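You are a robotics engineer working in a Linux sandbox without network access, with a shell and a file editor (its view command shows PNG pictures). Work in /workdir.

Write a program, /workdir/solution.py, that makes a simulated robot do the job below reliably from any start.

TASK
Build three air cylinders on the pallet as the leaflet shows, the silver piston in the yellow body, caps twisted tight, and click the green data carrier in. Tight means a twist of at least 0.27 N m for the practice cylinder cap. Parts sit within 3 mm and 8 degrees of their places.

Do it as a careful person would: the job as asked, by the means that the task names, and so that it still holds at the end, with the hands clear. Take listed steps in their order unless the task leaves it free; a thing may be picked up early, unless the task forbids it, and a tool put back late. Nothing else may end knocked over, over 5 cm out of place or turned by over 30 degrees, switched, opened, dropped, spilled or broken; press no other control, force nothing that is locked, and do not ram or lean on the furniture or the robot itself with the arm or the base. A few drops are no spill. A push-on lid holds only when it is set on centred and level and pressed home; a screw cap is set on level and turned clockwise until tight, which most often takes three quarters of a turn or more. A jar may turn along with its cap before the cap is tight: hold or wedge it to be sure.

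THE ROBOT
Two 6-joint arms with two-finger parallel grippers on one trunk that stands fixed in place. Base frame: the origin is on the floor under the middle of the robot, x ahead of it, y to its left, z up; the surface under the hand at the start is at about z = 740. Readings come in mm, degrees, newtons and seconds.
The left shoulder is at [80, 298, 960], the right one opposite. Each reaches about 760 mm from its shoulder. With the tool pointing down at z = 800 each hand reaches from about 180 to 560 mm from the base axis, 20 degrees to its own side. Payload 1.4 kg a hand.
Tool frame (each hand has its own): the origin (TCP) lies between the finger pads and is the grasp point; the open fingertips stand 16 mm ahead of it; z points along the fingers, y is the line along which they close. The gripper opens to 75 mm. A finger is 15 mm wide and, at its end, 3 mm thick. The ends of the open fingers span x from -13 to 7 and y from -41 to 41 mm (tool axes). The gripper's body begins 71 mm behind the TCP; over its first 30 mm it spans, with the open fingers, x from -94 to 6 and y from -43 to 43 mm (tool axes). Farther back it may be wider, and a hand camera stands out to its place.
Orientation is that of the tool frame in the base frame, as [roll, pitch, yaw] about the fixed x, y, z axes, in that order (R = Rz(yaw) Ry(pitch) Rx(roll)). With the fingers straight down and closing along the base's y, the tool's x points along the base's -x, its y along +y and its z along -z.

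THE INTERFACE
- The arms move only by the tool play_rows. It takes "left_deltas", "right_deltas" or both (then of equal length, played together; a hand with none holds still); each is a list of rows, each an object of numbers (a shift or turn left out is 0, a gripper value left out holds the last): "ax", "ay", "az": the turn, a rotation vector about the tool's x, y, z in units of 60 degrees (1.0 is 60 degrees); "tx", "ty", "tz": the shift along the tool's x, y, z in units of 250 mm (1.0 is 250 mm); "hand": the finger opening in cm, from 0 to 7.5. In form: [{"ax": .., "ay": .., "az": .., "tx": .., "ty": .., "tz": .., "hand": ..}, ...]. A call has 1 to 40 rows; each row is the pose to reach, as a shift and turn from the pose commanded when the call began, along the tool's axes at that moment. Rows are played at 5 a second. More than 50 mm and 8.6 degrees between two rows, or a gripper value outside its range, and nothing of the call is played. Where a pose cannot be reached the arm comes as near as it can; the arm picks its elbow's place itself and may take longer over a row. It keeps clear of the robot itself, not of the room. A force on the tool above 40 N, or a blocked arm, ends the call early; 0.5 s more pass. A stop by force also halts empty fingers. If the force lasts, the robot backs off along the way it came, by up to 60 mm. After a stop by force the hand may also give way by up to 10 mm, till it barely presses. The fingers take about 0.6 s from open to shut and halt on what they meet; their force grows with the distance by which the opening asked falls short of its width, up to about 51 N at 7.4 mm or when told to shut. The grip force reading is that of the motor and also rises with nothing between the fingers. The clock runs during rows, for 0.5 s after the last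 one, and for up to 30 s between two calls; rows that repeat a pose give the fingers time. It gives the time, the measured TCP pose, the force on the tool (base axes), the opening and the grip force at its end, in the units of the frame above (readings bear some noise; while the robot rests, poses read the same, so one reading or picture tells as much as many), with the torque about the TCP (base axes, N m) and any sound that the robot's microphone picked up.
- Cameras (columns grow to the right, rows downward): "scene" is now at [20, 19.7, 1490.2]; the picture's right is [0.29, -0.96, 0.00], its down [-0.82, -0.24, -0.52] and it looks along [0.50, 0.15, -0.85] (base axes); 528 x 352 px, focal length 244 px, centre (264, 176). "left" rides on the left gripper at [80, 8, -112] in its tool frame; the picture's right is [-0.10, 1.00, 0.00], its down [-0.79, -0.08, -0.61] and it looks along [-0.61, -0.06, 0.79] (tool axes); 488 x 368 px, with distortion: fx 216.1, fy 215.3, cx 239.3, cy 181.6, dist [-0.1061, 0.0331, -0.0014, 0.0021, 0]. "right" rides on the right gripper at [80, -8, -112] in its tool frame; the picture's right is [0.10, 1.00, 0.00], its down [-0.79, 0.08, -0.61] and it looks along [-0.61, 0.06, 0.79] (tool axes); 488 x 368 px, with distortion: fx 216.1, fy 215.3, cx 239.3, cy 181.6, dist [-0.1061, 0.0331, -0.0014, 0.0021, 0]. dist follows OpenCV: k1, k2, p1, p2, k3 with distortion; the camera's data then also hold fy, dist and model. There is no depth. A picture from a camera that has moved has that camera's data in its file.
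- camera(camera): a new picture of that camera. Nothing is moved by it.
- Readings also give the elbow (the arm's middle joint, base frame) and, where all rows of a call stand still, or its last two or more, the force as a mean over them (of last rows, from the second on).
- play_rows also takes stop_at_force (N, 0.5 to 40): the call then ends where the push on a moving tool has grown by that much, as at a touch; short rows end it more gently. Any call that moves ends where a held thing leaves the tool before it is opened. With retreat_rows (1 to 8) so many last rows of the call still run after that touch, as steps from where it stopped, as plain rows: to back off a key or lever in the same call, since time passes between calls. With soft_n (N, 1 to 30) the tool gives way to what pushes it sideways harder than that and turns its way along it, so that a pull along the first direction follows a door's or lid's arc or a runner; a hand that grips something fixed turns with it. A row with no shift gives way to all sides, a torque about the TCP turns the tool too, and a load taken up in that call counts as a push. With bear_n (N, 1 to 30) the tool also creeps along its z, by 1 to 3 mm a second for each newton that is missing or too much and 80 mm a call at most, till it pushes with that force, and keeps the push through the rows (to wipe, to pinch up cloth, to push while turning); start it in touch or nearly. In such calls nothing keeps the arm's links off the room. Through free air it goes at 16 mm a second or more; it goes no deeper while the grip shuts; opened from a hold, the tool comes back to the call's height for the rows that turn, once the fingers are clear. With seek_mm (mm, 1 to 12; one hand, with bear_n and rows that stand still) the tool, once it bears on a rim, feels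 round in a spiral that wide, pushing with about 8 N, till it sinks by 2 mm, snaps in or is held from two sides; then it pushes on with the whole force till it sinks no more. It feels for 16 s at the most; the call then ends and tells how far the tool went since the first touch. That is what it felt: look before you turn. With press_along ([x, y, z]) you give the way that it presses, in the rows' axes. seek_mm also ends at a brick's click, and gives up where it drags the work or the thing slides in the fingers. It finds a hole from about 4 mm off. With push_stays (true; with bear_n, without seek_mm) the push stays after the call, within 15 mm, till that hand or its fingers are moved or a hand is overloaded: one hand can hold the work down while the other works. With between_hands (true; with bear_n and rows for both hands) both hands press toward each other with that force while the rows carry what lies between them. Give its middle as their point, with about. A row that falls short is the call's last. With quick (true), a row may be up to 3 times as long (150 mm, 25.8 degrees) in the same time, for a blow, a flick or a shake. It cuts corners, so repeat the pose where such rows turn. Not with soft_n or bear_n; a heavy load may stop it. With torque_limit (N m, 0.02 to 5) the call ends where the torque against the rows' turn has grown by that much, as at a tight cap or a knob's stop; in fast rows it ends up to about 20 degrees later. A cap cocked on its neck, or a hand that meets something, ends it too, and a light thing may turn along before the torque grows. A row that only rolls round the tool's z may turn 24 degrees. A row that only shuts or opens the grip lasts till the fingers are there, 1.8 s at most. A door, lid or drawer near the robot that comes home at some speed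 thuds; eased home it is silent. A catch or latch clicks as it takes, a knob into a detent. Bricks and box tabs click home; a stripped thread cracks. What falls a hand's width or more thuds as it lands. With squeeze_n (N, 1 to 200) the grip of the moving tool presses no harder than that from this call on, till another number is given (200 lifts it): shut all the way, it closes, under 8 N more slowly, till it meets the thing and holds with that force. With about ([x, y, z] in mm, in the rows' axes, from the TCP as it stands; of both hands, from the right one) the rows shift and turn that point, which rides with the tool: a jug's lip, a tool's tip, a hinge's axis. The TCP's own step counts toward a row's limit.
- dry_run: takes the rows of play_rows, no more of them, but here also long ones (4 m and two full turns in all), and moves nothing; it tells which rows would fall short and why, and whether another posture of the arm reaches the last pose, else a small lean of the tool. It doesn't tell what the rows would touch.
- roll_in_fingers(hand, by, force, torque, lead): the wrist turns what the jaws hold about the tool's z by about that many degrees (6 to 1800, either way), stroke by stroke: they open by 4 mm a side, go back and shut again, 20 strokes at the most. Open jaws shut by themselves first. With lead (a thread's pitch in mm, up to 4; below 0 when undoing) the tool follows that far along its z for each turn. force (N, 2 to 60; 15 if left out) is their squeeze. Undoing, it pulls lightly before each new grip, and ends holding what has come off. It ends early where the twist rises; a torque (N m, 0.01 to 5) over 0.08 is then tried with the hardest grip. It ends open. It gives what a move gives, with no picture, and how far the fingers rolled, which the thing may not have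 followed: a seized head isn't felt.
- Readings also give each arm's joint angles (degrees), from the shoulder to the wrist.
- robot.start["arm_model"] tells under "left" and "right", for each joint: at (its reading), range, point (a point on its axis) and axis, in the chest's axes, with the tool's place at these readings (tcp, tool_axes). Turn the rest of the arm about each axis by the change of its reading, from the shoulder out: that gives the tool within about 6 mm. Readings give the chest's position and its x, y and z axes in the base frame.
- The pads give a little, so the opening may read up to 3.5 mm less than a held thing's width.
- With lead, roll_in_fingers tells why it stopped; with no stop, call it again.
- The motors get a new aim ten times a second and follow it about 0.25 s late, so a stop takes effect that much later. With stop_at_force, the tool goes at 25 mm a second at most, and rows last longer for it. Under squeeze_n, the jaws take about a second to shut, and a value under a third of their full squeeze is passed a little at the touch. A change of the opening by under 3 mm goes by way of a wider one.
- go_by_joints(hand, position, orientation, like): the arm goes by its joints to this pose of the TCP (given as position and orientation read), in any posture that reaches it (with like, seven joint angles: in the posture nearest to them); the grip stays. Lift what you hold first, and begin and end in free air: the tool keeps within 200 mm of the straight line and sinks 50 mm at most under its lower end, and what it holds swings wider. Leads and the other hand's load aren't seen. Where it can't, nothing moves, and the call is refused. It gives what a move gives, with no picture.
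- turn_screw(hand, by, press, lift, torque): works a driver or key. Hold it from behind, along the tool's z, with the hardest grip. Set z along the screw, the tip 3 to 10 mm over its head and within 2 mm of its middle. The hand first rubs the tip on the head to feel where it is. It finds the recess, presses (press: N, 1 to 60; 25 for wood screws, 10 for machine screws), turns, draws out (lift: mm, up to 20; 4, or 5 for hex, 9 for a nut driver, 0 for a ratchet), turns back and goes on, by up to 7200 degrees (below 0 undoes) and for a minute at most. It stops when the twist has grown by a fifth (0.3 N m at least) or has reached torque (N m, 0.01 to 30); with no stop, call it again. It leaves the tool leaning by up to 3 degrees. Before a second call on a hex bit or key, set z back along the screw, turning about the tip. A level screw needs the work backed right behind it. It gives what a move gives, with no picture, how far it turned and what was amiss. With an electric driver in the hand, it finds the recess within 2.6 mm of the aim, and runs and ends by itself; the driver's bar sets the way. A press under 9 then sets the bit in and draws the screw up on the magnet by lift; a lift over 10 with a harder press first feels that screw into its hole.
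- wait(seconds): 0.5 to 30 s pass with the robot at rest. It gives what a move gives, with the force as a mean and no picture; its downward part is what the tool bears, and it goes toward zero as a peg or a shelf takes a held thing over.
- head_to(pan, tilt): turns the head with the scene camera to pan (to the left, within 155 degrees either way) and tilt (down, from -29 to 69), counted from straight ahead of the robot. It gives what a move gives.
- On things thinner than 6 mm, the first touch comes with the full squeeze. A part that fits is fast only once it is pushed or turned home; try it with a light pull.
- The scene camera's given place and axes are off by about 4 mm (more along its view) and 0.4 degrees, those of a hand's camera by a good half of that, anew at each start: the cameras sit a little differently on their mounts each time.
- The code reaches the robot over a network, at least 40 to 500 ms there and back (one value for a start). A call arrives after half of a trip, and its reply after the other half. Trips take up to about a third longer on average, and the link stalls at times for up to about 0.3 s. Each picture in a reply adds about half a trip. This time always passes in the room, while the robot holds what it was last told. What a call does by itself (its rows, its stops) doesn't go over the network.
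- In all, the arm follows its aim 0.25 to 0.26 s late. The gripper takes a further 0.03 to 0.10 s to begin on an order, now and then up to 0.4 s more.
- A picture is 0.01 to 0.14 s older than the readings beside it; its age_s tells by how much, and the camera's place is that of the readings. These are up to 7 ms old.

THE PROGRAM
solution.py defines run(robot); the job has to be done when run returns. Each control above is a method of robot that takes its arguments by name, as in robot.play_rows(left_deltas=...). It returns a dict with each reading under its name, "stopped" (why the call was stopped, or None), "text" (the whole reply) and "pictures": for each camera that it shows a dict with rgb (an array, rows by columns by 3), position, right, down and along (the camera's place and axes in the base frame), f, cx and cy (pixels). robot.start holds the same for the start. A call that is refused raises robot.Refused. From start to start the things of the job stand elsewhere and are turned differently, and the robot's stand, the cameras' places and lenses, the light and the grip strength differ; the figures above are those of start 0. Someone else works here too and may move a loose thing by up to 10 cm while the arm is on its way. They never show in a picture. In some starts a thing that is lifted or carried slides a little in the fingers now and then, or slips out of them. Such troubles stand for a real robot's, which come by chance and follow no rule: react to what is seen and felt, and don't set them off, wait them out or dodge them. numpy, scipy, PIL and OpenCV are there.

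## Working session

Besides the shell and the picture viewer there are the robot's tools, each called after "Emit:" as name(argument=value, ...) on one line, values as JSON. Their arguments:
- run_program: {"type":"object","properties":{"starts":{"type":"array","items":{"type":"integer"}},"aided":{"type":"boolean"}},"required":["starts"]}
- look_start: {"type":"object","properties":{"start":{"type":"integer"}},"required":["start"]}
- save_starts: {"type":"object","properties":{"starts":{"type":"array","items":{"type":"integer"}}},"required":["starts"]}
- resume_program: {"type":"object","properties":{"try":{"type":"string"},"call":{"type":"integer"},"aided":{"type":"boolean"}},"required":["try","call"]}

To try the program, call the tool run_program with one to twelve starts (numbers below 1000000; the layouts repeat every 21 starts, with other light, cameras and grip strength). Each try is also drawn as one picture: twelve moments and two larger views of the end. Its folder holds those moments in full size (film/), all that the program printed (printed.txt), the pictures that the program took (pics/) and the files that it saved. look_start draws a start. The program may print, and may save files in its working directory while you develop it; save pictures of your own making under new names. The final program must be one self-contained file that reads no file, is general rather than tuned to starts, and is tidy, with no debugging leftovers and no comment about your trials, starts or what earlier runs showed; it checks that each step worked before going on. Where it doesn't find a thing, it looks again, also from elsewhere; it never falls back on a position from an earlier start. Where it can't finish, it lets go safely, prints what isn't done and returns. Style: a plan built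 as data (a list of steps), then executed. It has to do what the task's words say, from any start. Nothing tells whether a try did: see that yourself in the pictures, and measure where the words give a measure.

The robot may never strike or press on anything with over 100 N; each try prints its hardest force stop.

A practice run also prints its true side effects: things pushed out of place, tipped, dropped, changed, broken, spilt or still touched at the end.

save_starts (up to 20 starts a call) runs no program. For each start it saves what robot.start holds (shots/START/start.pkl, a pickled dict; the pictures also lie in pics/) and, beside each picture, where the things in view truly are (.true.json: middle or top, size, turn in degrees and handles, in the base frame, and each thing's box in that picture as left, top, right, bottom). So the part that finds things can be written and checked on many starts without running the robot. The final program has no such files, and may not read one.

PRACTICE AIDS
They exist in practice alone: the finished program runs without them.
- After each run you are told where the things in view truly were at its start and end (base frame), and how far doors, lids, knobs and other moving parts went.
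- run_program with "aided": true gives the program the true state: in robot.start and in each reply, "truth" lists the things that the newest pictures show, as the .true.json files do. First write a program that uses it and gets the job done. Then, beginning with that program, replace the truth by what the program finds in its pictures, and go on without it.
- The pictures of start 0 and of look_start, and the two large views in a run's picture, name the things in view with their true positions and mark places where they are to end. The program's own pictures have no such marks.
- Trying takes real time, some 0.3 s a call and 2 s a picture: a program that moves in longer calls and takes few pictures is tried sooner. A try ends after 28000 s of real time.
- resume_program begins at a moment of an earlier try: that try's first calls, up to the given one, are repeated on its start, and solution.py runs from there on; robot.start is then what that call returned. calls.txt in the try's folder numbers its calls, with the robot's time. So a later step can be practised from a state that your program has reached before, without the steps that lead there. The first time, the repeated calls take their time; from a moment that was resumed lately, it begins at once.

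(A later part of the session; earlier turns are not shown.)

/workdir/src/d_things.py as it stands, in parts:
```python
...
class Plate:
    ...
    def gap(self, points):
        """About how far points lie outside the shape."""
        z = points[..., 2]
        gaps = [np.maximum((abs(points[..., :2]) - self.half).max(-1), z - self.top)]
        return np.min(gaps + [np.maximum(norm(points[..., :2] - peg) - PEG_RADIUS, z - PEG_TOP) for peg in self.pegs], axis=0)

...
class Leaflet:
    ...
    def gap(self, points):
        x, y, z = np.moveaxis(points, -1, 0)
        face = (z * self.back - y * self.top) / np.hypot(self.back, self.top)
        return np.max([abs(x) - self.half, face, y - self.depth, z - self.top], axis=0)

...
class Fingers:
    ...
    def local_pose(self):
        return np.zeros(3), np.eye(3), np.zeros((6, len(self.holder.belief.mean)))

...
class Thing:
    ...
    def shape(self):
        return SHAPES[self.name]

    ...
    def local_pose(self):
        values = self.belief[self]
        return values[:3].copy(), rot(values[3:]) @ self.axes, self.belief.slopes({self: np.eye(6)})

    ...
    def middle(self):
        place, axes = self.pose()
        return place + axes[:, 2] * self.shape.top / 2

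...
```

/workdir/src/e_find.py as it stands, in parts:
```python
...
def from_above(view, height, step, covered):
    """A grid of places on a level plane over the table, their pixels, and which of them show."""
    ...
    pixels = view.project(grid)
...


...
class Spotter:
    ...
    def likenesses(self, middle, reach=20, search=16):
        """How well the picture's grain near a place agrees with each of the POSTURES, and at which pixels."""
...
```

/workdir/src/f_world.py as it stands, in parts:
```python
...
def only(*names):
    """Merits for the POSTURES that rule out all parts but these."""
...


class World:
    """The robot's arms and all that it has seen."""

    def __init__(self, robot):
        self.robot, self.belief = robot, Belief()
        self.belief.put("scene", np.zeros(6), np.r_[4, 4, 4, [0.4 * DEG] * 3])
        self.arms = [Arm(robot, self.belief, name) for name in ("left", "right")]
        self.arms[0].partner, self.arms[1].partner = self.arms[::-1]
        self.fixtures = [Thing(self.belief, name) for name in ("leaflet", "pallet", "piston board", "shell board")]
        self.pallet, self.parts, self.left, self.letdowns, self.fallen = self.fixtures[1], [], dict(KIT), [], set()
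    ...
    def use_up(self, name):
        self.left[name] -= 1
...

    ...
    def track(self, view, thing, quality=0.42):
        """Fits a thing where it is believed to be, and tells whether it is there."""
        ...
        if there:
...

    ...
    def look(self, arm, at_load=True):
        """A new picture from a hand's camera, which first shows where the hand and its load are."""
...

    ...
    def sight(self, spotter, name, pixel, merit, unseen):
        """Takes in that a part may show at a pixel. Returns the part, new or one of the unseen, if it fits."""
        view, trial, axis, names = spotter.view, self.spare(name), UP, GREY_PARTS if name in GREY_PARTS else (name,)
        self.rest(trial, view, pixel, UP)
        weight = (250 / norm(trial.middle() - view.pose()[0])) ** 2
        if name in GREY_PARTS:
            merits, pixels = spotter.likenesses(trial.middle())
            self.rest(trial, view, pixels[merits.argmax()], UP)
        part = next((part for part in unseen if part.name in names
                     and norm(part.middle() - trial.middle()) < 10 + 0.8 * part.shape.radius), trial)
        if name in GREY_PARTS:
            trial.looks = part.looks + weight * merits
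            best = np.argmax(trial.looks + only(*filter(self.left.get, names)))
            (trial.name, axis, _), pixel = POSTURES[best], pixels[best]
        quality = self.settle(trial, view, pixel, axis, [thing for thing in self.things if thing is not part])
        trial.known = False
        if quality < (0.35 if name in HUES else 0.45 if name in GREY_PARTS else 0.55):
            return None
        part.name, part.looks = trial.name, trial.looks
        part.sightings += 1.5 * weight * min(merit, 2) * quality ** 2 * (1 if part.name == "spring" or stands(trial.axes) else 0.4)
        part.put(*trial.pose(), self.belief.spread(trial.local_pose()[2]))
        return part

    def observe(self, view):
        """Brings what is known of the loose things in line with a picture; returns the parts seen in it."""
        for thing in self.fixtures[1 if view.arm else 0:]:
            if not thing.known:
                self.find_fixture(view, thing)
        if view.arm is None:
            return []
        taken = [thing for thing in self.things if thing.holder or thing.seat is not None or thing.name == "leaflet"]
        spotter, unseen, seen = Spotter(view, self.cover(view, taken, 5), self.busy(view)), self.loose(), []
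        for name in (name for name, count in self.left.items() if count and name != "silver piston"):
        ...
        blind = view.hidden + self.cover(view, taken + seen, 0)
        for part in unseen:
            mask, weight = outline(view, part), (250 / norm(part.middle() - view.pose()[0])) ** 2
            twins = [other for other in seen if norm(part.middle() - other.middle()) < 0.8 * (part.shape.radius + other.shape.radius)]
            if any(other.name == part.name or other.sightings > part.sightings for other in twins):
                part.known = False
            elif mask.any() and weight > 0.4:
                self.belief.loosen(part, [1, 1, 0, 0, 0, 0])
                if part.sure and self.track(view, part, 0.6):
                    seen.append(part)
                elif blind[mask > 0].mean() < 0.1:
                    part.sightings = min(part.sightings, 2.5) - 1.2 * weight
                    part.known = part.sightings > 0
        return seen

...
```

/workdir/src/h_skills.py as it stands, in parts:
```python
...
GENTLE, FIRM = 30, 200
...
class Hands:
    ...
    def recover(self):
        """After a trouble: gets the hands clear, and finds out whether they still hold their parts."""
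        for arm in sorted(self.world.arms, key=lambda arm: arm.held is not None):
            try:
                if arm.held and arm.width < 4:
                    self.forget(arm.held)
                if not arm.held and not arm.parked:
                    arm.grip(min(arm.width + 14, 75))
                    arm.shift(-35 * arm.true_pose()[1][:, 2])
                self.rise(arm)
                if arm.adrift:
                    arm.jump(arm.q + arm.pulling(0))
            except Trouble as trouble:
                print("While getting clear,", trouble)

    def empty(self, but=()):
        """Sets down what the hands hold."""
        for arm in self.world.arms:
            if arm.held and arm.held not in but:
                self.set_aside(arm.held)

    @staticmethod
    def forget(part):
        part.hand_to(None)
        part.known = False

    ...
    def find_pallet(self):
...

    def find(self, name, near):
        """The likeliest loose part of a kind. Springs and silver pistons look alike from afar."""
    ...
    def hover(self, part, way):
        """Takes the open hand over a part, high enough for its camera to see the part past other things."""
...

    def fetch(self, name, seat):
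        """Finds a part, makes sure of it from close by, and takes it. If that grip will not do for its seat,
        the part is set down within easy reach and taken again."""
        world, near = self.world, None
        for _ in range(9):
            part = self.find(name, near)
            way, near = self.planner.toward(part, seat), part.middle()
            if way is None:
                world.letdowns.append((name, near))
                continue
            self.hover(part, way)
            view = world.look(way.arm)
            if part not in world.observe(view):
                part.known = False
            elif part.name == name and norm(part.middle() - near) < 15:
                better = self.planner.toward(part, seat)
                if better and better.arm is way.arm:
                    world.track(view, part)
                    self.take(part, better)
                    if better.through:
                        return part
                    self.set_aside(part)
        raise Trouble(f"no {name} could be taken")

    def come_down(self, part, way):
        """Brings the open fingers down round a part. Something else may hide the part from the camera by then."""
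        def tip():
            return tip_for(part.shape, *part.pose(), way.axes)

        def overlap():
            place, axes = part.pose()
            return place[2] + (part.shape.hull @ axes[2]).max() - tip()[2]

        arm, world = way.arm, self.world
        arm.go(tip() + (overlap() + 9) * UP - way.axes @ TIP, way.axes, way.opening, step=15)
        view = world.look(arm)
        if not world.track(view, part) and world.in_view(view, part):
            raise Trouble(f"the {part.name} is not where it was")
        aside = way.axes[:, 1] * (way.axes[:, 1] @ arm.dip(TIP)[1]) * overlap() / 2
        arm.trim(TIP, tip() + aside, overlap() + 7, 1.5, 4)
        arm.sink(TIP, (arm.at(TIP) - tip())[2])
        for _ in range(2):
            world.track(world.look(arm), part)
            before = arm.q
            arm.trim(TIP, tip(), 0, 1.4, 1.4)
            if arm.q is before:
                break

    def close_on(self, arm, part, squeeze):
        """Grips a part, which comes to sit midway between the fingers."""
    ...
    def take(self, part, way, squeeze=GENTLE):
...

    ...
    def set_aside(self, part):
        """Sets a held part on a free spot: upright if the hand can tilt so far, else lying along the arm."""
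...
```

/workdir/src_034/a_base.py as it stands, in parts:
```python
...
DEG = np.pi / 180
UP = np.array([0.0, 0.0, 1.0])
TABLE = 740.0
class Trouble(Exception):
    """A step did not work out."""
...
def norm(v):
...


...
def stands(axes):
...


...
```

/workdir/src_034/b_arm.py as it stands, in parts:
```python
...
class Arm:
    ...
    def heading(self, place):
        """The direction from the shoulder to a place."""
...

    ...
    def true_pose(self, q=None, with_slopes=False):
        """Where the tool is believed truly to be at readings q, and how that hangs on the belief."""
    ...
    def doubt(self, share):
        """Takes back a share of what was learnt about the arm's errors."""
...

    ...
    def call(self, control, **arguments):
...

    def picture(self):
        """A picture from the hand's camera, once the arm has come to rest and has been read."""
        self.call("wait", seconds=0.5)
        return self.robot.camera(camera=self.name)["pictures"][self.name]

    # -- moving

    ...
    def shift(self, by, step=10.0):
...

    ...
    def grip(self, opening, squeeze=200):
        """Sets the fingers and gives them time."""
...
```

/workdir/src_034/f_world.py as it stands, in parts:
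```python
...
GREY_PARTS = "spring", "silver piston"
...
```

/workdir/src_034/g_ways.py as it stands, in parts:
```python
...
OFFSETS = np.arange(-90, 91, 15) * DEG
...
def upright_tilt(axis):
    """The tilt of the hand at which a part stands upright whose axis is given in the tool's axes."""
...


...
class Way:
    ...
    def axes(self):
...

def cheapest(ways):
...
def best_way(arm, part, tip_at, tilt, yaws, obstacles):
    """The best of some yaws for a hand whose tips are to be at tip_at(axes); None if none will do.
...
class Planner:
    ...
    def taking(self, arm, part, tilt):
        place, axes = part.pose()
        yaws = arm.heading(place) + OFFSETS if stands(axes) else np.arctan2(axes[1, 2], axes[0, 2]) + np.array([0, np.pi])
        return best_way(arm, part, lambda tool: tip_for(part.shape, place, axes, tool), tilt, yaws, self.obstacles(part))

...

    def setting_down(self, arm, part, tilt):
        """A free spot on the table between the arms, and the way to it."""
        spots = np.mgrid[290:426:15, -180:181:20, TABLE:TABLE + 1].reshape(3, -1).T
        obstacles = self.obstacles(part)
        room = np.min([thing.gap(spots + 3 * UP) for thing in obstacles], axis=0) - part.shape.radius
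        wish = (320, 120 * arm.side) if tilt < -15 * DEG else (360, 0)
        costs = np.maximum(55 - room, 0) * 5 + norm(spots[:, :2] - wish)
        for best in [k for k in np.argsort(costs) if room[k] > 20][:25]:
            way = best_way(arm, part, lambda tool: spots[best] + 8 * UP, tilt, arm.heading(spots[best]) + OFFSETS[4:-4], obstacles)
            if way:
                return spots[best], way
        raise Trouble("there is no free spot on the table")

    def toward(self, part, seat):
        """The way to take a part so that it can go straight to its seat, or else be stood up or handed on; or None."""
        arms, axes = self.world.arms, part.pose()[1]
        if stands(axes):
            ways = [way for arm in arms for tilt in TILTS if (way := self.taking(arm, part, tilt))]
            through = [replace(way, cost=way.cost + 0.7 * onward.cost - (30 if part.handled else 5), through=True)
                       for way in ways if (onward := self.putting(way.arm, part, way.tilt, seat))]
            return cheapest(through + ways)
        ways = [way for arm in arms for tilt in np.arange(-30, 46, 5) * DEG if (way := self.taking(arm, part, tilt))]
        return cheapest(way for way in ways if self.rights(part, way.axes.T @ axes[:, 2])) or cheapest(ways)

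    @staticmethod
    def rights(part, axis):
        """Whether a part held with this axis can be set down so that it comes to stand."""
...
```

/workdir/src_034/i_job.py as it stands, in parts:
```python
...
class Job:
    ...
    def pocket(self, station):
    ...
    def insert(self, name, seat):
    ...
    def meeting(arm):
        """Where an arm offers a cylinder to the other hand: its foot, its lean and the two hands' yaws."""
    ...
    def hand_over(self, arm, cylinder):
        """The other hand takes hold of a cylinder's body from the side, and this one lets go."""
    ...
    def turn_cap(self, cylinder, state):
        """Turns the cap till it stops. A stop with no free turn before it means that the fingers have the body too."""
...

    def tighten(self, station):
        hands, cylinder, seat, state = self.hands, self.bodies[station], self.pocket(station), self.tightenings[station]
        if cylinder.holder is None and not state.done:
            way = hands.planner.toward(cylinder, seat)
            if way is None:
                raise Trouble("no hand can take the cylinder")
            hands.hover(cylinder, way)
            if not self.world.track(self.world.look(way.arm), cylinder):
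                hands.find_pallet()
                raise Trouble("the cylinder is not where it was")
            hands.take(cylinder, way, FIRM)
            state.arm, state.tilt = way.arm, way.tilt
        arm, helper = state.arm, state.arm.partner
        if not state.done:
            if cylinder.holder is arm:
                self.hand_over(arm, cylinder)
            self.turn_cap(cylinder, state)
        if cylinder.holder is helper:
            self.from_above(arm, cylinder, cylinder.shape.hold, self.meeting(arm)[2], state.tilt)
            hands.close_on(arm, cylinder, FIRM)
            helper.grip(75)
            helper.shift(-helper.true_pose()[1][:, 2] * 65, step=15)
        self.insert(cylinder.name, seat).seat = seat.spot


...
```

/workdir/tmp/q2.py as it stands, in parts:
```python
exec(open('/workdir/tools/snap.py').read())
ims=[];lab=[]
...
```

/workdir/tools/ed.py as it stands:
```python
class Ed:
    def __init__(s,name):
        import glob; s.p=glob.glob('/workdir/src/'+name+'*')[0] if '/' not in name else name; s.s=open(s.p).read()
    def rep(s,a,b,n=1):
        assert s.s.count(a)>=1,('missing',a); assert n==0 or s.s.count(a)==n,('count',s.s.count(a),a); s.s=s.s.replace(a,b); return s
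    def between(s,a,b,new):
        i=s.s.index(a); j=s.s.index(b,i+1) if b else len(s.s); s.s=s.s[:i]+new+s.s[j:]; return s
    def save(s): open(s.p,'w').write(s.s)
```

View /workdir/tmp/a.png

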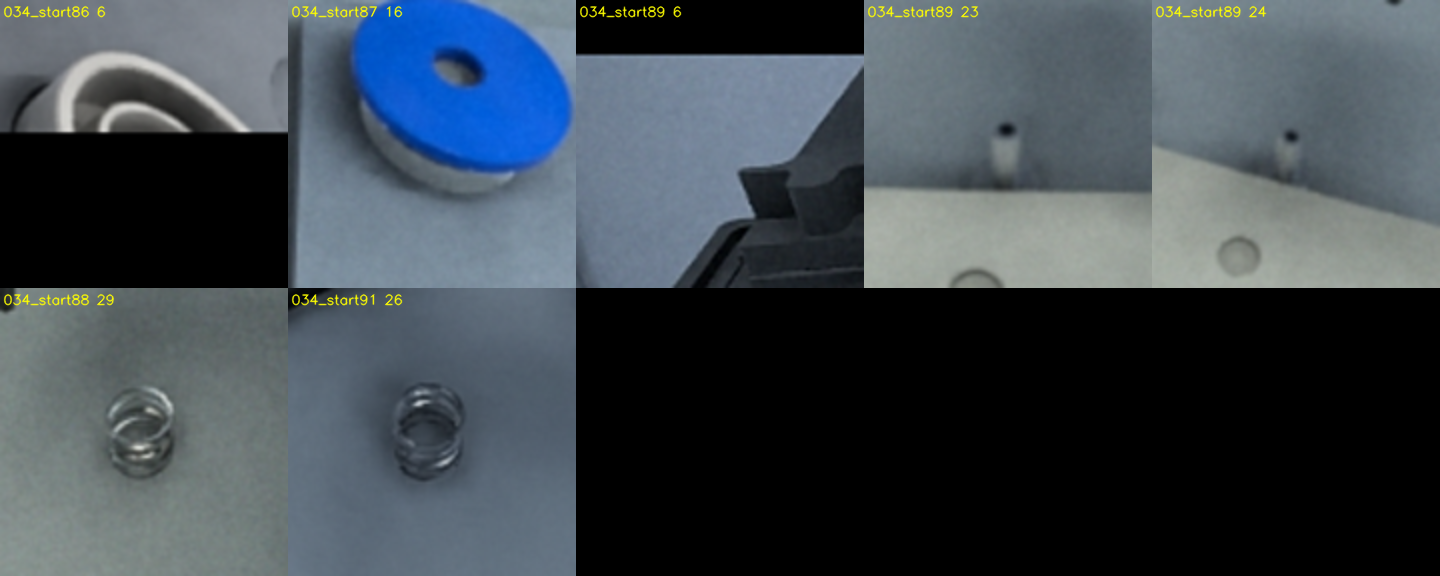

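```bash
cd /workdir; cat > tmp/ed3.py <<'EOF'
import sys; sys.path.insert(0,'/workdir/tools')
from ed import Ed
e=Ed('f_')
e.rep('''            merits, pixels = spotter.likenesses(trial.middle())
''','''            merits, pixels = spotter.likenesses(trial.middle())
            if merits.max() < 0.33:
                trial.known = False
                return None
''')
e.rep('''                if part.sure and self.track(view, part, 0.6):
''','''                if part.sure and self.still_there(spotter, part):
''')
e.rep('''    def observe(self, view):
''','''    def still_there(self, spotter, part):
        """Whether a part shows where it is believed, though it may be half hidden."""
        view = spotter.view
        if part.name in GREY_PARTS:
            merits = spotter.likenesses(part.middle(), search=8)[0]
            if max(merits + only(part.name)) > 0.42 and self.track(view, part, 0.45):
                return True
        return self.track(view, part, 0.6)

    def observe(self, view):
''')
e.rep('''class World:
''','''def in_doubt(part):
    """Whether it is unclear which metal part this is, or whether it stands."""
    second, first = sorted(map(np.max, np.split(part.looks + only(*GREY_PARTS), [1, 2, 14])))[-2:]
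    return part.name in GREY_PARTS and first - second < 0.13


class World:
''')
e.save()

e=Ed('g_')
e.rep('''        yaws = arm.heading(place) + OFFSETS if stands(axes) else np.arctan2(axes[1, 2], axes[0, 2]) + np.array([0, np.pi])
''','''        yaws = np.arctan2(axes[1, 2], axes[0, 2]) + np.array([0, np.pi]) if abs(axes[2, 2]) < 0.7 else arm.heading(place) + OFFSETS
''')
e.between('    def setting_down','    def toward','''    def setting_down(self, arm, part, tilt):
        """A free spot on the table, if possible between the arms, and the way to it. The tilt gives if it has to."""
        spots = np.mgrid[260:561:15, -460:461:20, TABLE:TABLE + 1].reshape(3, -1).T
        obstacles = self.obstacles(part)
        room = np.min([thing.gap(spots + 3 * UP) for thing in obstacles], axis=0) - part.shape.radius
        spots, room = spots[room > 20], room[room > 20]
        for tilt in tilt * np.array([1, 0.8, 0.5, 0]):
            costs = np.maximum(55 - room, 0) * 5 + norm((spots[:, :2] - ((330, 120 * arm.side) if tilt < -15 * DEG else (360, 0))) * (1.5, 1))
            for _ in range(min(len(spots), 60)):
                spot = spots[costs.argmin()]
                way = best_way(arm, part, lambda tool: spot + 8 * UP, tilt, arm.heading(spot) + OFFSETS[4:-4], obstacles)
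                if way:
                    return spot, way
                costs[norm(spots - spot) < 28] += 1000
        raise Trouble("there is no free spot on the table")

''')
e.rep('''        return cheapest(way for way in ways if self.rights(part, way.axes.T @ axes[:, 2])) or cheapest(ways)
''','''        if axes[2, 2] < -0.7:
            return cheapest(replace(way, cost=way.cost - abs(way.tilt / DEG - 8)) for way in ways)
        return cheapest(way for way in ways if self.rights(part, way.axes.T @ axes[:, 2])) or cheapest(ways)
''')
e.save()

e=Ed('h_')
e.rep('''                if arm.held and arm.width < 4:
                    self.forget(arm.held)
''','''                if arm.held and arm.width < 4:
                    self.world.fallen.add(arm.held.name)
                    self.forget(arm.held)
''')
e.between('    def fetch(','    def come_down','''    def make_sure(self, part, way):
        """Looks at a part from close by, and from aside too if that leaves a doubt. Tells whether it shows."""
        world, tip = self.world, part.middle() + 50 * UP
        aside = best_way(way.arm, part, lambda _: tip, way.tilt, way.yaw + np.array([-50, 50]) * DEG, self.planner.obstacles(part))
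        shows = False
        for outlook in filter(None, (way, aside)):
            if part.known and (not shows or in_doubt(part)):
                self.hover(part, outlook)
                view = world.look(way.arm)
                if part in world.observe(view):
                    shows = world.track(view, part) or True
        return shows and part.known

    def fetch(self, name, seat, squeeze=GENTLE):
        """Finds a part, makes sure of it from close by, and takes it. If that grip will not do for its seat,
        the part is set down within easy reach and taken again."""
        world, near = self.world, None
        for _ in range(9):
            part = self.find(name, near)
            way, near = self.planner.toward(part, seat), part.middle()
            if way is None:
                world.letdowns.append((name, near))
            elif not self.make_sure(part, way):
                part.known = False
            elif part.name == name and norm(part.middle() - near) < 15:
                better = self.planner.toward(part, seat)
                if better and better.arm is way.arm:
                    self.take(part, better, squeeze)
                    if better.through:
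                        return part
                    self.set_aside(part)
        raise Trouble(f"no {name} could be taken")

''')
e.rep("                    shows = world.track(view, part) or True\n","                    world.track(view, part)\n                    shows = True\n")
e.save()
EOF
python tmp/ed3.py; grep -v '^  #' runs/034_start95/trace.txt | tail -30; grep -B3 -A25 'tighten red' runs/034_start95/trace.txt | cut -c1-220 | head -50
```

```text
#806 set_cap red cpu 106
#851 set_cap yellow cpu 111
#897 set_cap white cpu 117
#936 tighten red cpu 121
tighten red - the left arm stopped in row 10 (left hand): the held thing left the tool; the commanded pose is now the measured one
#964 tighten red cpu 123
tighten red - the cylinder is not where it was
#974 look_around cpu 125
#1060 tighten red cpu 134
tighten red - the fingers shut to 23 mm, which is not the part's width
#1128 tighten red cpu 138
tighten red - the carrier is not where it was
#1139 tighten red cpu 138
tighten red - the carrier is not where it was
#1164 tighten red cpu 139
tighten red - the left arm stopped in row 6 (left hand): the force on the tool passed its limit at 40 N (the readings are from after the stop) (hand on the other arm); the commanded pose is now the measured one
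While getting clear, the left arm stopped in row 6 (left hand): the force on the tool passed its limit at 40 N (the readings are from after the stop) (hand on the other arm); the commanded pose is now the measured one
While clearing away, the left arm stopped in row 7 (left hand): the arm was blocked (hand on the other arm); the commanded pose is now the measured one
While getting clear, the left arm stopped in row 5 (left hand): the force on the tool passed its limit at 40 N (the readings are from after the stop) (hand on the other arm); the commanded pose is now the measured one
While clearing away, the left arm stopped in row 6 (left hand): the arm was blocked (hand on the other arm); the commanded pose is now the measured one
While getting clear, the left arm stopped in row 5 (left hand): the force on the tool passed its limit at 40 N (the readings are from after the stop) (hand on the other arm); the commanded pose is now the measured one
While clearing away, the left arm stopped in row 7 (left hand): the force on the tool passed its limit at 49 N (the readings are from after the stop) (hand on the other arm); the commanded pose is now the measured one
While getting clear, the left arm stopped in row 5 (left hand): the force on the tool passed its limit at 40 N (the readings are from after the stop) (hand on the other arm); the commanded pose is now the measured one
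While clearing away, the left arm stopped in row 6 (left hand): the force on the tool passed its limit at 49 N (the readings are from after the stop) (hand on the other arm); the commanded pose is now the measured one
While getting clear, the left arm stopped in row 5 (left hand): the force on the tool passed its limit at 40 N (the readings are from after the stop) (hand on the other arm); the commanded pose is now the measured one
Not done: tighten red
Not done: tighten yellow
Not done: tighten white
Not done: click_carrier
calls 1180 pictures 209 cpu 139
  #921 carry_to left yaw -24 tilt 19
  #931   sink cap at rim [ 0.3 -0.1] from 5.8 to [-0.4 -0.4 -2. ] err [-0.4 -0.1 -0.2]
  #936   seated true [503.0, 111.0] z[785.0, 797.0] tilt 0 yaw -137.0 est-true [-8.8 -2.1  0.1]
#936 tighten red cpu 121
  #942 take red cylinder [493.4 257.7 779.5] l yaw-6 tilt5 c-30.0 lean 0
  #959   held [ 1.4  0.  38.4] w 47.0 q0.78 n109 s0 [-0.1  0.  -0.1] true [501.0, 259.0] z[802.0, 833.0] tilt 0 yaw -34.0 est-true [-10.3  -0.9   0.9]
tighten red - the left arm stopped in row 10 (left hand): the held thing left the tool; the commanded pose is now the measured one
#964 tighten red cpu 123
  #967 NOT tracked red cylinder  q0.11 n110 s1 [-0.   1.1  0.1] true [321.0, 119.0] z[745.0, 775.0] tilt 180 yaw -123.0 est-true [ 55.2 -47.6 129.7]
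  #972 NOT tracked carrier  none true [599.0, 195.0] z[740.0, 759.0] tilt 0 yaw -130.0 est-true [-10.5  -0.5   0. ]
tighten red - the cylinder is not where it was
#974 look_around cpu 125
  #1060 survey [('carrier', (589, 194), 5.0), ('carrier', (779, -515), 0.2), ('carrier', (782, -488), 0.1)]
#1060 tighten red cpu 134
  #1067 take carrier [589.1 195.3 750. ] l yaw-11 tilt20 c-2.1 lean 0
  #1106   held [-0.9 -0.  21.5] w 18.6 none true [597.0, 195.0] z[800.0, 819.0] tilt 1 yaw -130.0 est-true [-8.9 -0.6 -0.4]
tighten red - the fingers shut to 23 mm, which is not the part's width
#1128 tighten red cpu 138
  #1137 NOT tracked carrier held q0.38 n32 s3 [1.2 0.1 0.4] true [381.0, 69.0] z[871.0, 903.0] tilt 34 yaw -168.0 est-true [-8.2 -3.2 -0.6]
tighten red - the carrier is not where it was
#1139 tighten red cpu 138
  #1158 heard thud
  #1159 handed over [ 5.9 -0.   7.5] 21.4
  #1162 NOT tracked carrier held q0.23 n31 s1 [ 0.3 -1.5  0.4] true [114.0, -346.0] z[738.0, 762.0] tilt 92 yaw -101.0 est-true [280.2 416.6 180.2]
tighten red - the carrier is not where it was
#1164 tighten red cpu 139
tighten red - the left arm stopped in row 6 (left hand): the force on the tool passed its limit at 40 N (the readings are from after the stop) (hand on the other arm); the commanded pose is now the measured one
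While getting clear, the left arm stopped in row 6 (left hand): the force on the tool passed its limit at 40 N (the readings are from after the stop) (hand on the other arm); the commanded pose is now the measured one
While clearing away, the left arm stopped in row 7 (left hand): the arm was blocked (hand on the other arm); the commanded pose is now the measured one
While getting clear, the left arm stopped in row 5 (left hand): the force on the tool passed its limit at 40 N (the readings are from after the stop) (hand on the other arm); the commanded pose is now the measured one
While clearing away, the left arm stopped in row 6 (left hand): the arm was blocked (hand on the other arm); the commanded pose is now the measured one
While getting clear, the left arm stopped in row 5 (left hand): the force on the tool passed its limit at 40 N (the readings are from after the stop) (hand on the other arm); the commanded pose is now the measured one
While clearing away, the left arm stopped in row 7 (left hand): the force on the tool passed its limit at 49 N (the readings are from after the stop) (hand on the other arm); the commanded pose is now the measured one
While getting clear, the left arm stopped in row 5 (left hand): the force on the tool passed its limit at 40 N (the readings are from after the stop) (hand on the other arm); the commanded pose is now the measured one
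While clearing away, the left arm stopped in row 6 (left hand): the force on the tool passed its limit at 49 N (the readings are from after the stop) (hand on the other arm); the commanded pose is now the measured one
While getting clear, the left arm stopped in row 5 (left hand): the force on the tool passed its limit at 40 N (the readings are from after the stop) (hand on the other arm); the commanded pose is now the measured one
Not done: tighten red
Not done: tighten yellow
Not done: tighten white
Not done: click_carrier
calls 1180 pictures 209 cpu 139
```

```bash
cd /workdir; cat > tmp/ed4.py <<'EOF'
import sys; sys.path.insert(0,'/workdir/tools')
from ed import Ed
e=Ed('b_')
e.rep('''        self.call("wait", seconds=0.5)
''','''        self.call("wait", seconds=0.5)
        if self.has_lost_load() or self.partner.has_lost_load():
            raise Trouble("a part has slipped out of the fingers")
''')
e.rep('''    def picture(self):
''','''    def has_lost_load(self):
        return self.held is not None and self.width < self.held.shape.width - 4.5

    def picture(self):
''')
e.save()
e=Ed('h_')
e.rep('''        for arm in sorted(self.world.arms, key=lambda arm: arm.held is not None):
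            try:
                if arm.held and arm.width < 4:
                    self.world.fallen.add(arm.held.name)
                    self.forget(arm.held)
''','''        for arm in self.world.arms:
            if arm.has_lost_load():
                self.world.fallen.add(arm.held.name)
                self.forget(arm.held)
        for arm in sorted(self.world.arms, key=lambda arm: arm.held is not None):
            try:
''')
e.save()
e=Ed('i_')
e.between('    def tighten(','\n\nPLAN','''    def lift(self, cylinder, seat):
        """Takes a cylinder out of its pocket, or from wherever it has fallen."""
        hands = self.hands
        self.world.left[cylinder.name] = 1
        if cylinder.seat is None:
            return hands.fetch(cylinder.name, seat, FIRM)
        way = hands.planner.toward(cylinder, seat)
        if way is None:
            raise Trouble("no hand can take the cylinder")
        hands.hover(cylinder, way)
        if not self.world.track(self.world.look(way.arm), cylinder):
            hands.find_pallet()
            raise Trouble("the cylinder is not where it was")
        hands.take(cylinder, way, FIRM)
        return cylinder

    def tighten(self, station):
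        hands, seat, state = self.hands, self.pocket(station), self.tightenings[station]
        if self.bodies[station].holder is None:
            self.bodies[station] = self.lift(self.bodies[station], seat)
            state.arm = None
        cylinder = self.bodies[station]
        if state.arm is None:
            state.arm, state.tilt = cylinder.holder, upright_tilt(cylinder.local_pose()[1][:, 2])
        arm, helper = state.arm, state.arm.partner
        if not state.done:
            if cylinder.holder is arm:
                self.hand_over(arm, cylinder)
            self.turn_cap(cylinder, state)
        if cylinder.holder is helper:
            self.from_above(arm, cylinder, cylinder.shape.hold, self.meeting(arm)[2], state.tilt)
            hands.close_on(arm, cylinder, FIRM)
            helper.grip(75)
            helper.shift(-helper.true_pose()[1][:, 2] * 65, step=15)
        self.bodies[station] = self.insert(cylinder.name, seat)
        self.bodies[station].seat = seat.spot
        self.world.use_up(cylinder.name)
''')
e.rep('''            self.bodies[station] = self.lift(self.bodies[station], seat)
            state.arm = None
''','''            state.arm = None
            self.bodies[station] = self.lift(self.bodies[station], seat)
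''')
e.save()
EOF
python tmp/ed4.py; for s in 85 92 94; do echo == $s; grep -v '^ *#' runs/034_start$s/trace.txt; done; grep -n -B14 -A8 'does not go into' runs/034_start85/trace.txt | cut -c1-200; grep -n -B8 -A8 'does not come over' runs/034_start92/trace.txt | cut -c1-260;  grep -n -B8 -A8 'is not where' runs/034_start94/trace.txt | cut -c1-200
```

```text
== 85
drop_in spring white - the spring does not go into the white body
calls 1486 pictures 246 cpu 164
== 92
drop_in black piston red - the black piston does not come over its seat
calls 1381 pictures 232 cpu 155
== 94
drop_in spring white - the white body is not where it was
calls 1365 pictures 229 cpu 152
76-  #654 take spring [ 422.6 -236.8  750. ] r yaw+10 tilt15 c-3.1 lean 0
77-  #670   held [ 3.9  0.  27.9] w 18.8 q0.80 n150 s2 [0.7 0.1 0.4] true [425.0, -239.0] z[808.0, 828.0] tilt 0 yaw 128.0 est-true [-1.1  2.1 -0.4]
78-  #676 carry_to right yaw 43 tilt 15
79-  #689   sink spring at rim [-0.9 -0.1] from 8.0 to [-3.9 -0.4 -5.3] err [-4.1 -0.3 -1.2]
80-  #705   pinch 0.0
81-  #710   bore yellow body spring True rod 0.73 0.48 beside 0.24 el 42
82-#710 drop_in spring white cpu 103
83-  #716 NOT tracked carrier  none true [496.0, -90.0] z[740.0, 759.0] tilt 0 yaw -71.0 est-true [1.7 1.2 0. ]
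84-  #716 take spring [ 498.1 -321.8  750. ] r yaw+88 tilt10 c-1.2 lean 0
85-  #741   held [ 2.8 -0.  25.9] w 19.1 q0.93 n134 s1 [ 0.7 -0.2  0.2] true [494.0, -319.0] z[807.0, 828.0] tilt 1 yaw -41.0 est-true [ 3.1 -3.   0.6]
86-  #747 carry_to right yaw 48 tilt 10
87-  #760   sink spring at rim [-0.6  0.7] from 9.1 to [1.  0.5 3.6] err [-4.8 -0.4 -2. ]
88-  #784   sink spring at rim [-2.3 -0.5] from 10.2 to [-0.6 -0.8  3.3] err [-3.9  0.3 -1.9]
89-  #804   sink spring at rim [-2.7  0.1] from 10.5 to [-1.4 -0.1  3.2] err [-3.7  0.2 -1.7]
90:drop_in spring white - the spring does not go into the white body
91-  #815   sink spring at rim [-85.7 -55.9] from -41.6 to [-114.1  -52.4  -49.5] err [-3.7  1.  -0.6]
92-  #818 set aside spring [361.8 -42.  750. ]
93-#818 drop_in spring white cpu 110
94-  #821 take spring [365.1 -38.6 750. ] r yaw+41 tilt10 c-29.8 lean 0
95-  #833   held [ 0.4  0.1 27.1] w 19.1 q0.91 n114 s0 [ 0.  -0.2  0.1] true [362.0, -41.0] z[806.0, 827.0] tilt 1 yaw -88.0 est-true [ 2.8  1.3 -0.5]
96-  #839 carry_to right yaw 48 tilt 9
97-  #851   sink spring at rim [-0.9 -0.3] from 11.7 to [-2.9 -0.8 -6.4] err [ 0.3  1.  -0.5]
98-  #860   pinch 0.0
27-  #214   held [ 0.4  0.  31.2] w 46.8 q0.72 n120 s0 [ 0.1 -0.  -0.3] true [371.0, 229.0] z[808.0, 838.0] tilt 0 yaw -37.0 est-true [2.3 1.8 0.2]
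28-  #220 carry_to left yaw -34 tilt 4
29-  #238   sink white body at rim [-0.4 -0.3] from 4.8 to [-1.3  0.1 -3.3] err [ 0.2 -0.4  0.7]
30-  #243   seated true [394.0, 66.0] z[762.0, 792.0] tilt 0 yaw -59.0 est-true [ 3.6  1.9 -0. ]
31-#243 drop_in black piston red cpu 53
32-  #251 take black piston [ 449.1 -294.5  753.5] r yaw+61 tilt20 c-0.1 lean 0
33-  #266   held [ 6.3  0.  30.4] w 8.2 q0.80 n112 s0 [-0.1  0.2 -0.4] true [440.0, -296.0] z[805.0, 833.0] tilt 1 yaw 18.0 est-true [ 5.9  2.2 -0.6]
34-  #272 carry_to right yaw 36 tilt 20
35:drop_in black piston red - the black piston does not come over its seat
36-  #332   sink black piston at rim [-214.3  111.7] from -40.9 to [-244.   103.5  -49.1] err [-0.8 -1.8 -0.4]
37-  #335 set aside black piston [287.7  -2.6 753.5]
38-#335 drop_in black piston red cpu 61
39-  #343 NOT tracked black piston  none true [401.0, -108.0] z[740.0, 768.0] tilt 0 yaw -22.0 est-true [ 4.2  1.8 -0.5]
40-  #343 take black piston [287.6  -3.1 753.5] l yaw-68 tilt10 c-28.9 lean 0
41-  #358   held [ 3.5 -0.1 32.2] w 8.6 none true [285.0, -3.0] z[806.0, 834.0] tilt 1 yaw 24.0 est-true [ 3.5  0.2 -0.3]
42-  #364 carry_to left yaw -26 tilt 9
43-  #376   sink black piston at rim [0.9 0.4] from 6.5 to [-0.5  0.4 -3.9] err [ 0.6 -0.3 -0.3]
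74-  #645   pinch 0.0
75-  #650   bore yellow body spring True rod 0.54 0.29 beside 0.24 el 53
76-#650 drop_in spring white cpu 95
77-  #658 take spring [ 369.4 -187.6  750. ] r yaw+20 tilt15 c-3.5 lean 0
78-  #673   held [ 4.1  0.1 27.3] w 18.9 q0.84 n95 s0 [ 0.1  0.2 -0. ] true [371.0, -189.0] z[807.0, 828.0] tilt 0 yaw 148.0 est-true [-2.2  1.4 -0.8]
79-  #679 carry_to right yaw 40 tilt 14
80-  #687   sink spring at rim [-1.1  0.4] from 8.9 to [-0.2  0.7  1.3] err [ 0.8 -0.3 -0.2]
81-  #690 NOT tracked white body  q0.34 n61 s1 [ 0.1  0.  -0.3] true [494.0, 60.0] z[761.0, 800.0] tilt 8 yaw 90.0 est-true [-0.8  2.  -3. ]
82:drop_in spring white - the white body is not where it was
83-  #701   sink spring at rim [-127.9   46.8] from -39.3 to [-152.5   43.8  -46.4] err [ 0.2  0.6 -0.3]
84-  #704 set aside spring [348.2  -2.  750. ]
85-#704 drop_in spring white cpu 100
86-  #712 take spring [346.8  -4.2 750. ] l yaw-47 tilt5 c-29.8 lean 0
87-  #727   held [ 0.4  0.  27.9] w 18.9 none true [348.0, -4.0] z[806.0, 827.0] tilt 1 yaw 173.0 est-true [-2.6  0.3  0.5]
88-  #733 carry_to left yaw -29 tilt 4
89-  #742   sink spring at rim [-1.3  0.1] from 12.0 to [-3.8  0.3 -8.7] err [ 0.7 -0.3 -0.2]
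90-  #746   pinch 0.6
```

```bash
cd /workdir; sed -n '/drop_in spring red/,/tighten red/p' runs/034_start89/trace.txt | cut -c1-190
```

```text
#905 drop_in spring red cpu 173
  #910 NOT tracked spring  none true [452.0, -322.0] z[740.0, 760.0] tilt 0 yaw -47.0 est-true [152.4 188.3   0. ]
  #910 take spring [ 442.8 -321.4  750. ] r yaw+87 tilt10 c3.0 ASIDE lean 0
  #925   held [ 2.4  0.  28.5] w 19.0 q0.86 n127 s1 [ 0.1  0.6 -0. ] true [450.0, -322.0] z[806.0, 826.0] tilt 0 yaw -47.0 est-true [-8.4  1.1 -0.1]
  #931 NOT tracked spring  none true [614.0, -134.0] z[740.0, 760.0] tilt 0 yaw -55.0 est-true [-9.6  0.3  0. ]
  #938 set aside spring [347.1  -1.5 750. ]
  #946 take spring [346.5  -2.2 750. ] l yaw-47 tilt5 c-29.9 lean 0
  #962   held [ 0.6  0.  28.6] w 18.9 none true [356.0, -2.0] z[806.0, 826.0] tilt 0 yaw -87.0 est-true [-9.8 -0.3 -0.3]
  #968 carry_to left yaw -22 tilt 4
  #987   sink spring at rim [-0.7  0.3] from 10.9 to [-3.4  0.1 -5.4] err [-0.2 -0.4 -0.3]
  #993   pinch 0.0
  #998   bore red body spring True rod 0.05 0.03 beside 0.44 el 54
#998 drop_in spring yellow cpu 181
  #1005 take spring [ 608.  -129.   749.7] r yaw+15 tilt35 c4.8 ASIDE lean 90
  #1028 NOT tracked spring  q0.41 n30 s1 [-0.2 -0.3 -0.3] true [614.0, -134.0] z[740.0, 760.0] tilt 0 yaw -55.0 est-true [-7.1  4.4 -0.3]
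  #1044   held [5.1 0.  6. ] w 18.9 none true [609.0, -131.0] z[801.0, 822.0] tilt 1 yaw -56.0 est-true [-6.   0.9 -0.6]
  #1051 NOT tracked carrier  none true [383.0, -70.0] z[740.0, 759.0] tilt 0 yaw -20.0 est-true [-9.6  0.2  0. ]
  #1058 set aside spring [ 312.8 -125.9  750. ]
  #1074 take spring [ 309.  -120.9  750. ] r yaw+60 tilt-20 c5.5 ASIDE lean 90
  #1086   held [-10.2   0.    8.8] w 19.0 q0.89 n152 s2 [0.1 0.9 0.1] true [317.0, -123.0] z[805.0, 830.0] tilt 90 yaw -31.0 est-true [-8.8  1.3 -0.5]
  #1092 NOT tracked spring  none true [356.0, -4.0] z[802.0, 830.0] tilt 25 yaw -57.0 est-true [243.4  12.3 -66. ]
  #1099 set aside spring [347.7  -1.  750. ]
  #1107 NOT tracked spring  q0.46 n14 s17 [17.5 -0.7 -0.7] true [608.0, 7.0] z[740.0, 760.0] tilt 0 yaw -50.0 est-true [-8.6  1.3  0. ]
  #1107 take spring [340.7  -7.8 750. ] l yaw-48 tilt10 c-29.8 lean 0
  #1122   held [ 0.9 -0.  27.6] w 18.9 none true [349.0, -6.0] z[803.0, 824.0] tilt 1 yaw -58.0 est-true [-9.9  0.5 -0.5]
  #1128 carry_to left yaw -30 tilt 9
  #1139   sink spring at rim [-0.9  0.1] from 11.2 to [-2.5  0.1 -5.7] err [-1.   0.1  0.1]
  #1155   pinch 0.0
  #1160   bore yellow body spring True rod 0.64 0.35 beside 0.32 el 47
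#1160 drop_in spring white cpu 195
  #1168 take spring [608.   11.2 750. ] r yaw+30 tilt35 c3.8 ASIDE lean 0
drop_in spring white - the fingers shut to 0 mm, which is not the part's width
#1209 drop_in spring white cpu 199
  #1221 NOT tracked cap  none true [552.0, 285.0] z[762.0, 774.0] tilt 0 yaw -90.0 est-true [-10.  -0.   0.]
  #1226 NOT tracked cap  none true [552.0, 285.0] z[762.0, 774.0] tilt 0 yaw -90.0 est-true [-10.  -0.   0.]
  #1231 NOT tracked carrier  none no truth
  #1236 NOT tracked cap  none true [552.0, 209.0] z[762.0, 774.0] tilt 0 yaw -90.0 est-true [-9.8  0.2  0. ]
  #1278 NOT tracked cap  none true [552.0, 209.0] z[762.0, 774.0] tilt 0 yaw -90.0 est-true [-10.6  -0.5   0. ]
  #1315 NOT tracked cap  none true [552.0, 285.0] z[762.0, 774.0] tilt 0 yaw -90.0 est-true [-10.    0.1   0. ]
  #1325 NOT tracked cap  none true [552.0, 285.0] z[762.0, 774.0] tilt 0 yaw -90.0 est-true [-9.9  1.   0. ]
  #1332 NOT tracked cap  none true [552.0, 209.0] z[762.0, 774.0] tilt 0 yaw -90.0 est-true [-9.9  0.3  0. ]
  #1339 NOT tracked carrier  none no truth
  #1344 NOT tracked cap  none true [552.0, 209.0] z[762.0, 774.0] tilt 0 yaw -90.0 est-true [-9.9  0.3  0. ]
  #1386 take spring [593.9   4.  750. ] r yaw+30 tilt35 c3.4 ASIDE lean 0
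  #1399 NOT tracked spring  none true [604.0, 6.0] z[740.0, 760.0] tilt 0 yaw -53.0 est-true [-10.3  -1.4  -0. ]
  #1404 NOT tracked spring  none true [604.0, 6.0] z[740.0, 760.0] tilt 0 yaw -53.0 est-true [-10.3  -1.4  -0. ]
  #1408   held [ 8.6  0.1 24.2] w 19.0 q0.59 n17 s1 [ 0.3 -0.8 -0.4] true [603.0, 4.0] z[800.0, 821.0] tilt 1 yaw -53.0 est-true [-11.6  -1.1  -1.1]
  #1422 set aside spring [349.4  -2.4 750. ]
  #1425 take spring [350.9  -0.9 750. ] r yaw+46 tilt10 c-29.8 lean 0
  #1440   held [ 1.8  0.  27.5] w 18.9 none true [358.0, -3.0] z[805.0, 826.0] tilt 0 yaw -35.0 est-true [-9.5 -0.1 -0.3]
  #1446 carry_to right yaw 31 tilt 9
  #1504   sink spring at rim [-1.3  0.8] from 5.8 to [-2.5  0.9 -3.2] err [ 0.4 -0.1  0.6]
  #1505   sink spring at rim [-1.5  0.9] from -3.2 to [-3.9  1.  -8.3]
  #1509   pinch 0.0
  #1514   bore white body spring True rod 0.07 0.08 beside 0.46 el 47
#1514 set_cap red cpu 247
  #1521 take cap [542.2 209.9 768. ] l yaw-11 tilt15 c-4.7 lean 0
  #1540   held [ 2.8  0.  22.3] w 46.7 q0.79 n54 s0 [ 0.1 -0.1 -0. ] true [548.0, 210.0] z[800.0, 813.0] tilt 1 yaw -90.0 est-true [-10.    0.6   0.3]
  #1547 carry_to left yaw -22 tilt 14
  #1558   sink cap at rim [ 0.7 -0.4] from 5.0 to [-0.4 -0.4 -3. ] err [-0.2 -0.2 -0. ]
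  #1563 NOT tracked red body  none true [515.0, 119.0] z[762.0, 792.0] tilt 0 yaw -9.0 est-true [-10.    0.3   0. ]
  #1563   seated true [515.0, 119.0] z[785.0, 797.0] tilt 0 yaw -101.0 est-true [-9.9  0.2  0.1]
#1563 set_cap yellow cpu 254
  #1569 take cap [542.  361.2 768.1] l yaw+7 tilt15 c-4.7 lean 0
  #1584   held [ 2.7  0.  21.2] w 46.7 q0.86 n78 s1 [0.2 0.5 0.2] true [549.0, 361.0] z[800.0, 813.0] tilt 1 yaw -90.0 est-true [-10.7  -0.3   0.1]
  #1591 carry_to left yaw -30 tilt 14
  #1598   sink cap at rim [-0.1 -1.1] from 8.8 to [ 0.5 -1.   2.1] err [-0.5 -0.3  0.8]
  #1603   seated true [518.0, 44.0] z[784.0, 803.0] tilt 6 yaw -128.0 est-true [-10.8   0.2   1.2]
set_cap yellow - the cap rests on the rim
#1605 set_cap yellow cpu 260
  #1608 take cap [507.2  44.3 794.1] l yaw-30 tilt20 c-29.1 lean 5
  #1621   held [ 4.6  0.1 21.8] w 46.7 none true [516.0, 44.0] z[809.0, 829.0] tilt 7 yaw -128.0 est-true [-10.6   0.7   0.4]
  #1624 carry_to left yaw -30 tilt 24
  #1633   sink cap at rim [ 0.3 -0.6] from 6.5 to [-0.2 -0.7 -1. ] err [-0.8  0.1  0.5]
  #1638 NOT tracked yellow body  q0.40 n23 s0 [-0.  -0.  -0.2] true [516.0, 45.0] z[762.0, 792.0] tilt 0 yaw 24.0 est-true [-9.2  0.3 -0. ]
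  #1638   seated true [516.0, 45.0] z[785.0, 797.0] tilt 0 yaw -129.0 est-true [-9.4  0.3  0. ]
#1638 set_cap white cpu 264
  #1644 take cap [542.  285.3 768. ] l yaw-2 tilt25 c-3.7 lean 0
  #1659   held [ 3.6  0.  22.1] w 46.9 q0.84 n89 s0 [ 0.1 -0.1 -0.4] true [549.0, 286.0] z[805.0, 817.0] tilt 0 yaw -90.0 est-true [-9.9 -0.4  0.3]
  #1665 carry_to left yaw -36 tilt 24
  #1717   sink cap at rim [ 1.3 -0.5] from 3.8 to [ 3.5 -0.4 -0.6] err [ 0.5 -0.3  2.8]
  #1722   seated true [522.0, -33.0] z[790.0, 805.0] tilt 3 yaw -124.0 est-true [-11.9   1.4   0.8]
set_cap white - the cap rests on the rim
#1724 set_cap white cpu 269
  #1727 NOT tracked carrier  none true [383.0, -70.0] z[740.0, 759.0] tilt 0 yaw -20.0 est-true [-9.5  0.1  0. ]
  #1727 take cap [510.9 -32.  798.4] l yaw-36 tilt30 c-28.0 lean 3
  #1742   held [ 4.3 -0.  20.8] w 46.9 none true [521.0, -32.0] z[818.0, 832.0] tilt 3 yaw -124.0 est-true [-10.5   0.7   0.5]
  #1745 carry_to left yaw -36 tilt 26
set_cap white - the cap does not come over its seat
  #1802 NOT tracked carrier  none true [383.0, -70.0] z[740.0, 759.0] tilt 0 yaw -20.0 est-true [-9.5  0.1  0. ]
  #1806   sink cap at rim [-131.8  -55.6] from -47.0 to [-160.   -52.4  -51.9] err [-0.1  0.3  0. ]
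  #1809 set aside cap [347.9  23.2 746. ]
#1809 look_around cpu 275
  #1881 NOT tracked cap  none true [358.0, 23.0] z[740.0, 752.0] tilt 0 yaw -132.0 est-true [-9.9 -0.2 -0. ]
  #1896 survey [('carrier', (374, -70), 6.0), ('cap', (348, 23), 3.7)]
#1896 set_cap white cpu 290
  #1901 take cap [347.7  23.2 746. ] r yaw+48 tilt15 c-1.4 lean 0
  #1921   held [ 3.2 -0.  22.7] w 46.6 q0.56 n37 s0 [-0.2  0.   0. ] true [354.0, 20.0] z[801.0, 813.0] tilt 1 yaw -132.0 est-true [-9.3  0.4 -0.4]
  #1928 carry_to right yaw 31 tilt 14
  #1954   sink cap at rim [-0.2  0.5] from 6.5 to [0.  0.8 0.7] err [ 0.9 -0.5 -1.5]
  #1959   seated true [518.0, -29.0] z[785.0, 797.0] tilt 0 yaw -153.0 est-true [-9.7 -0.5  0.1]
#1959 tighten red cpu 295
```

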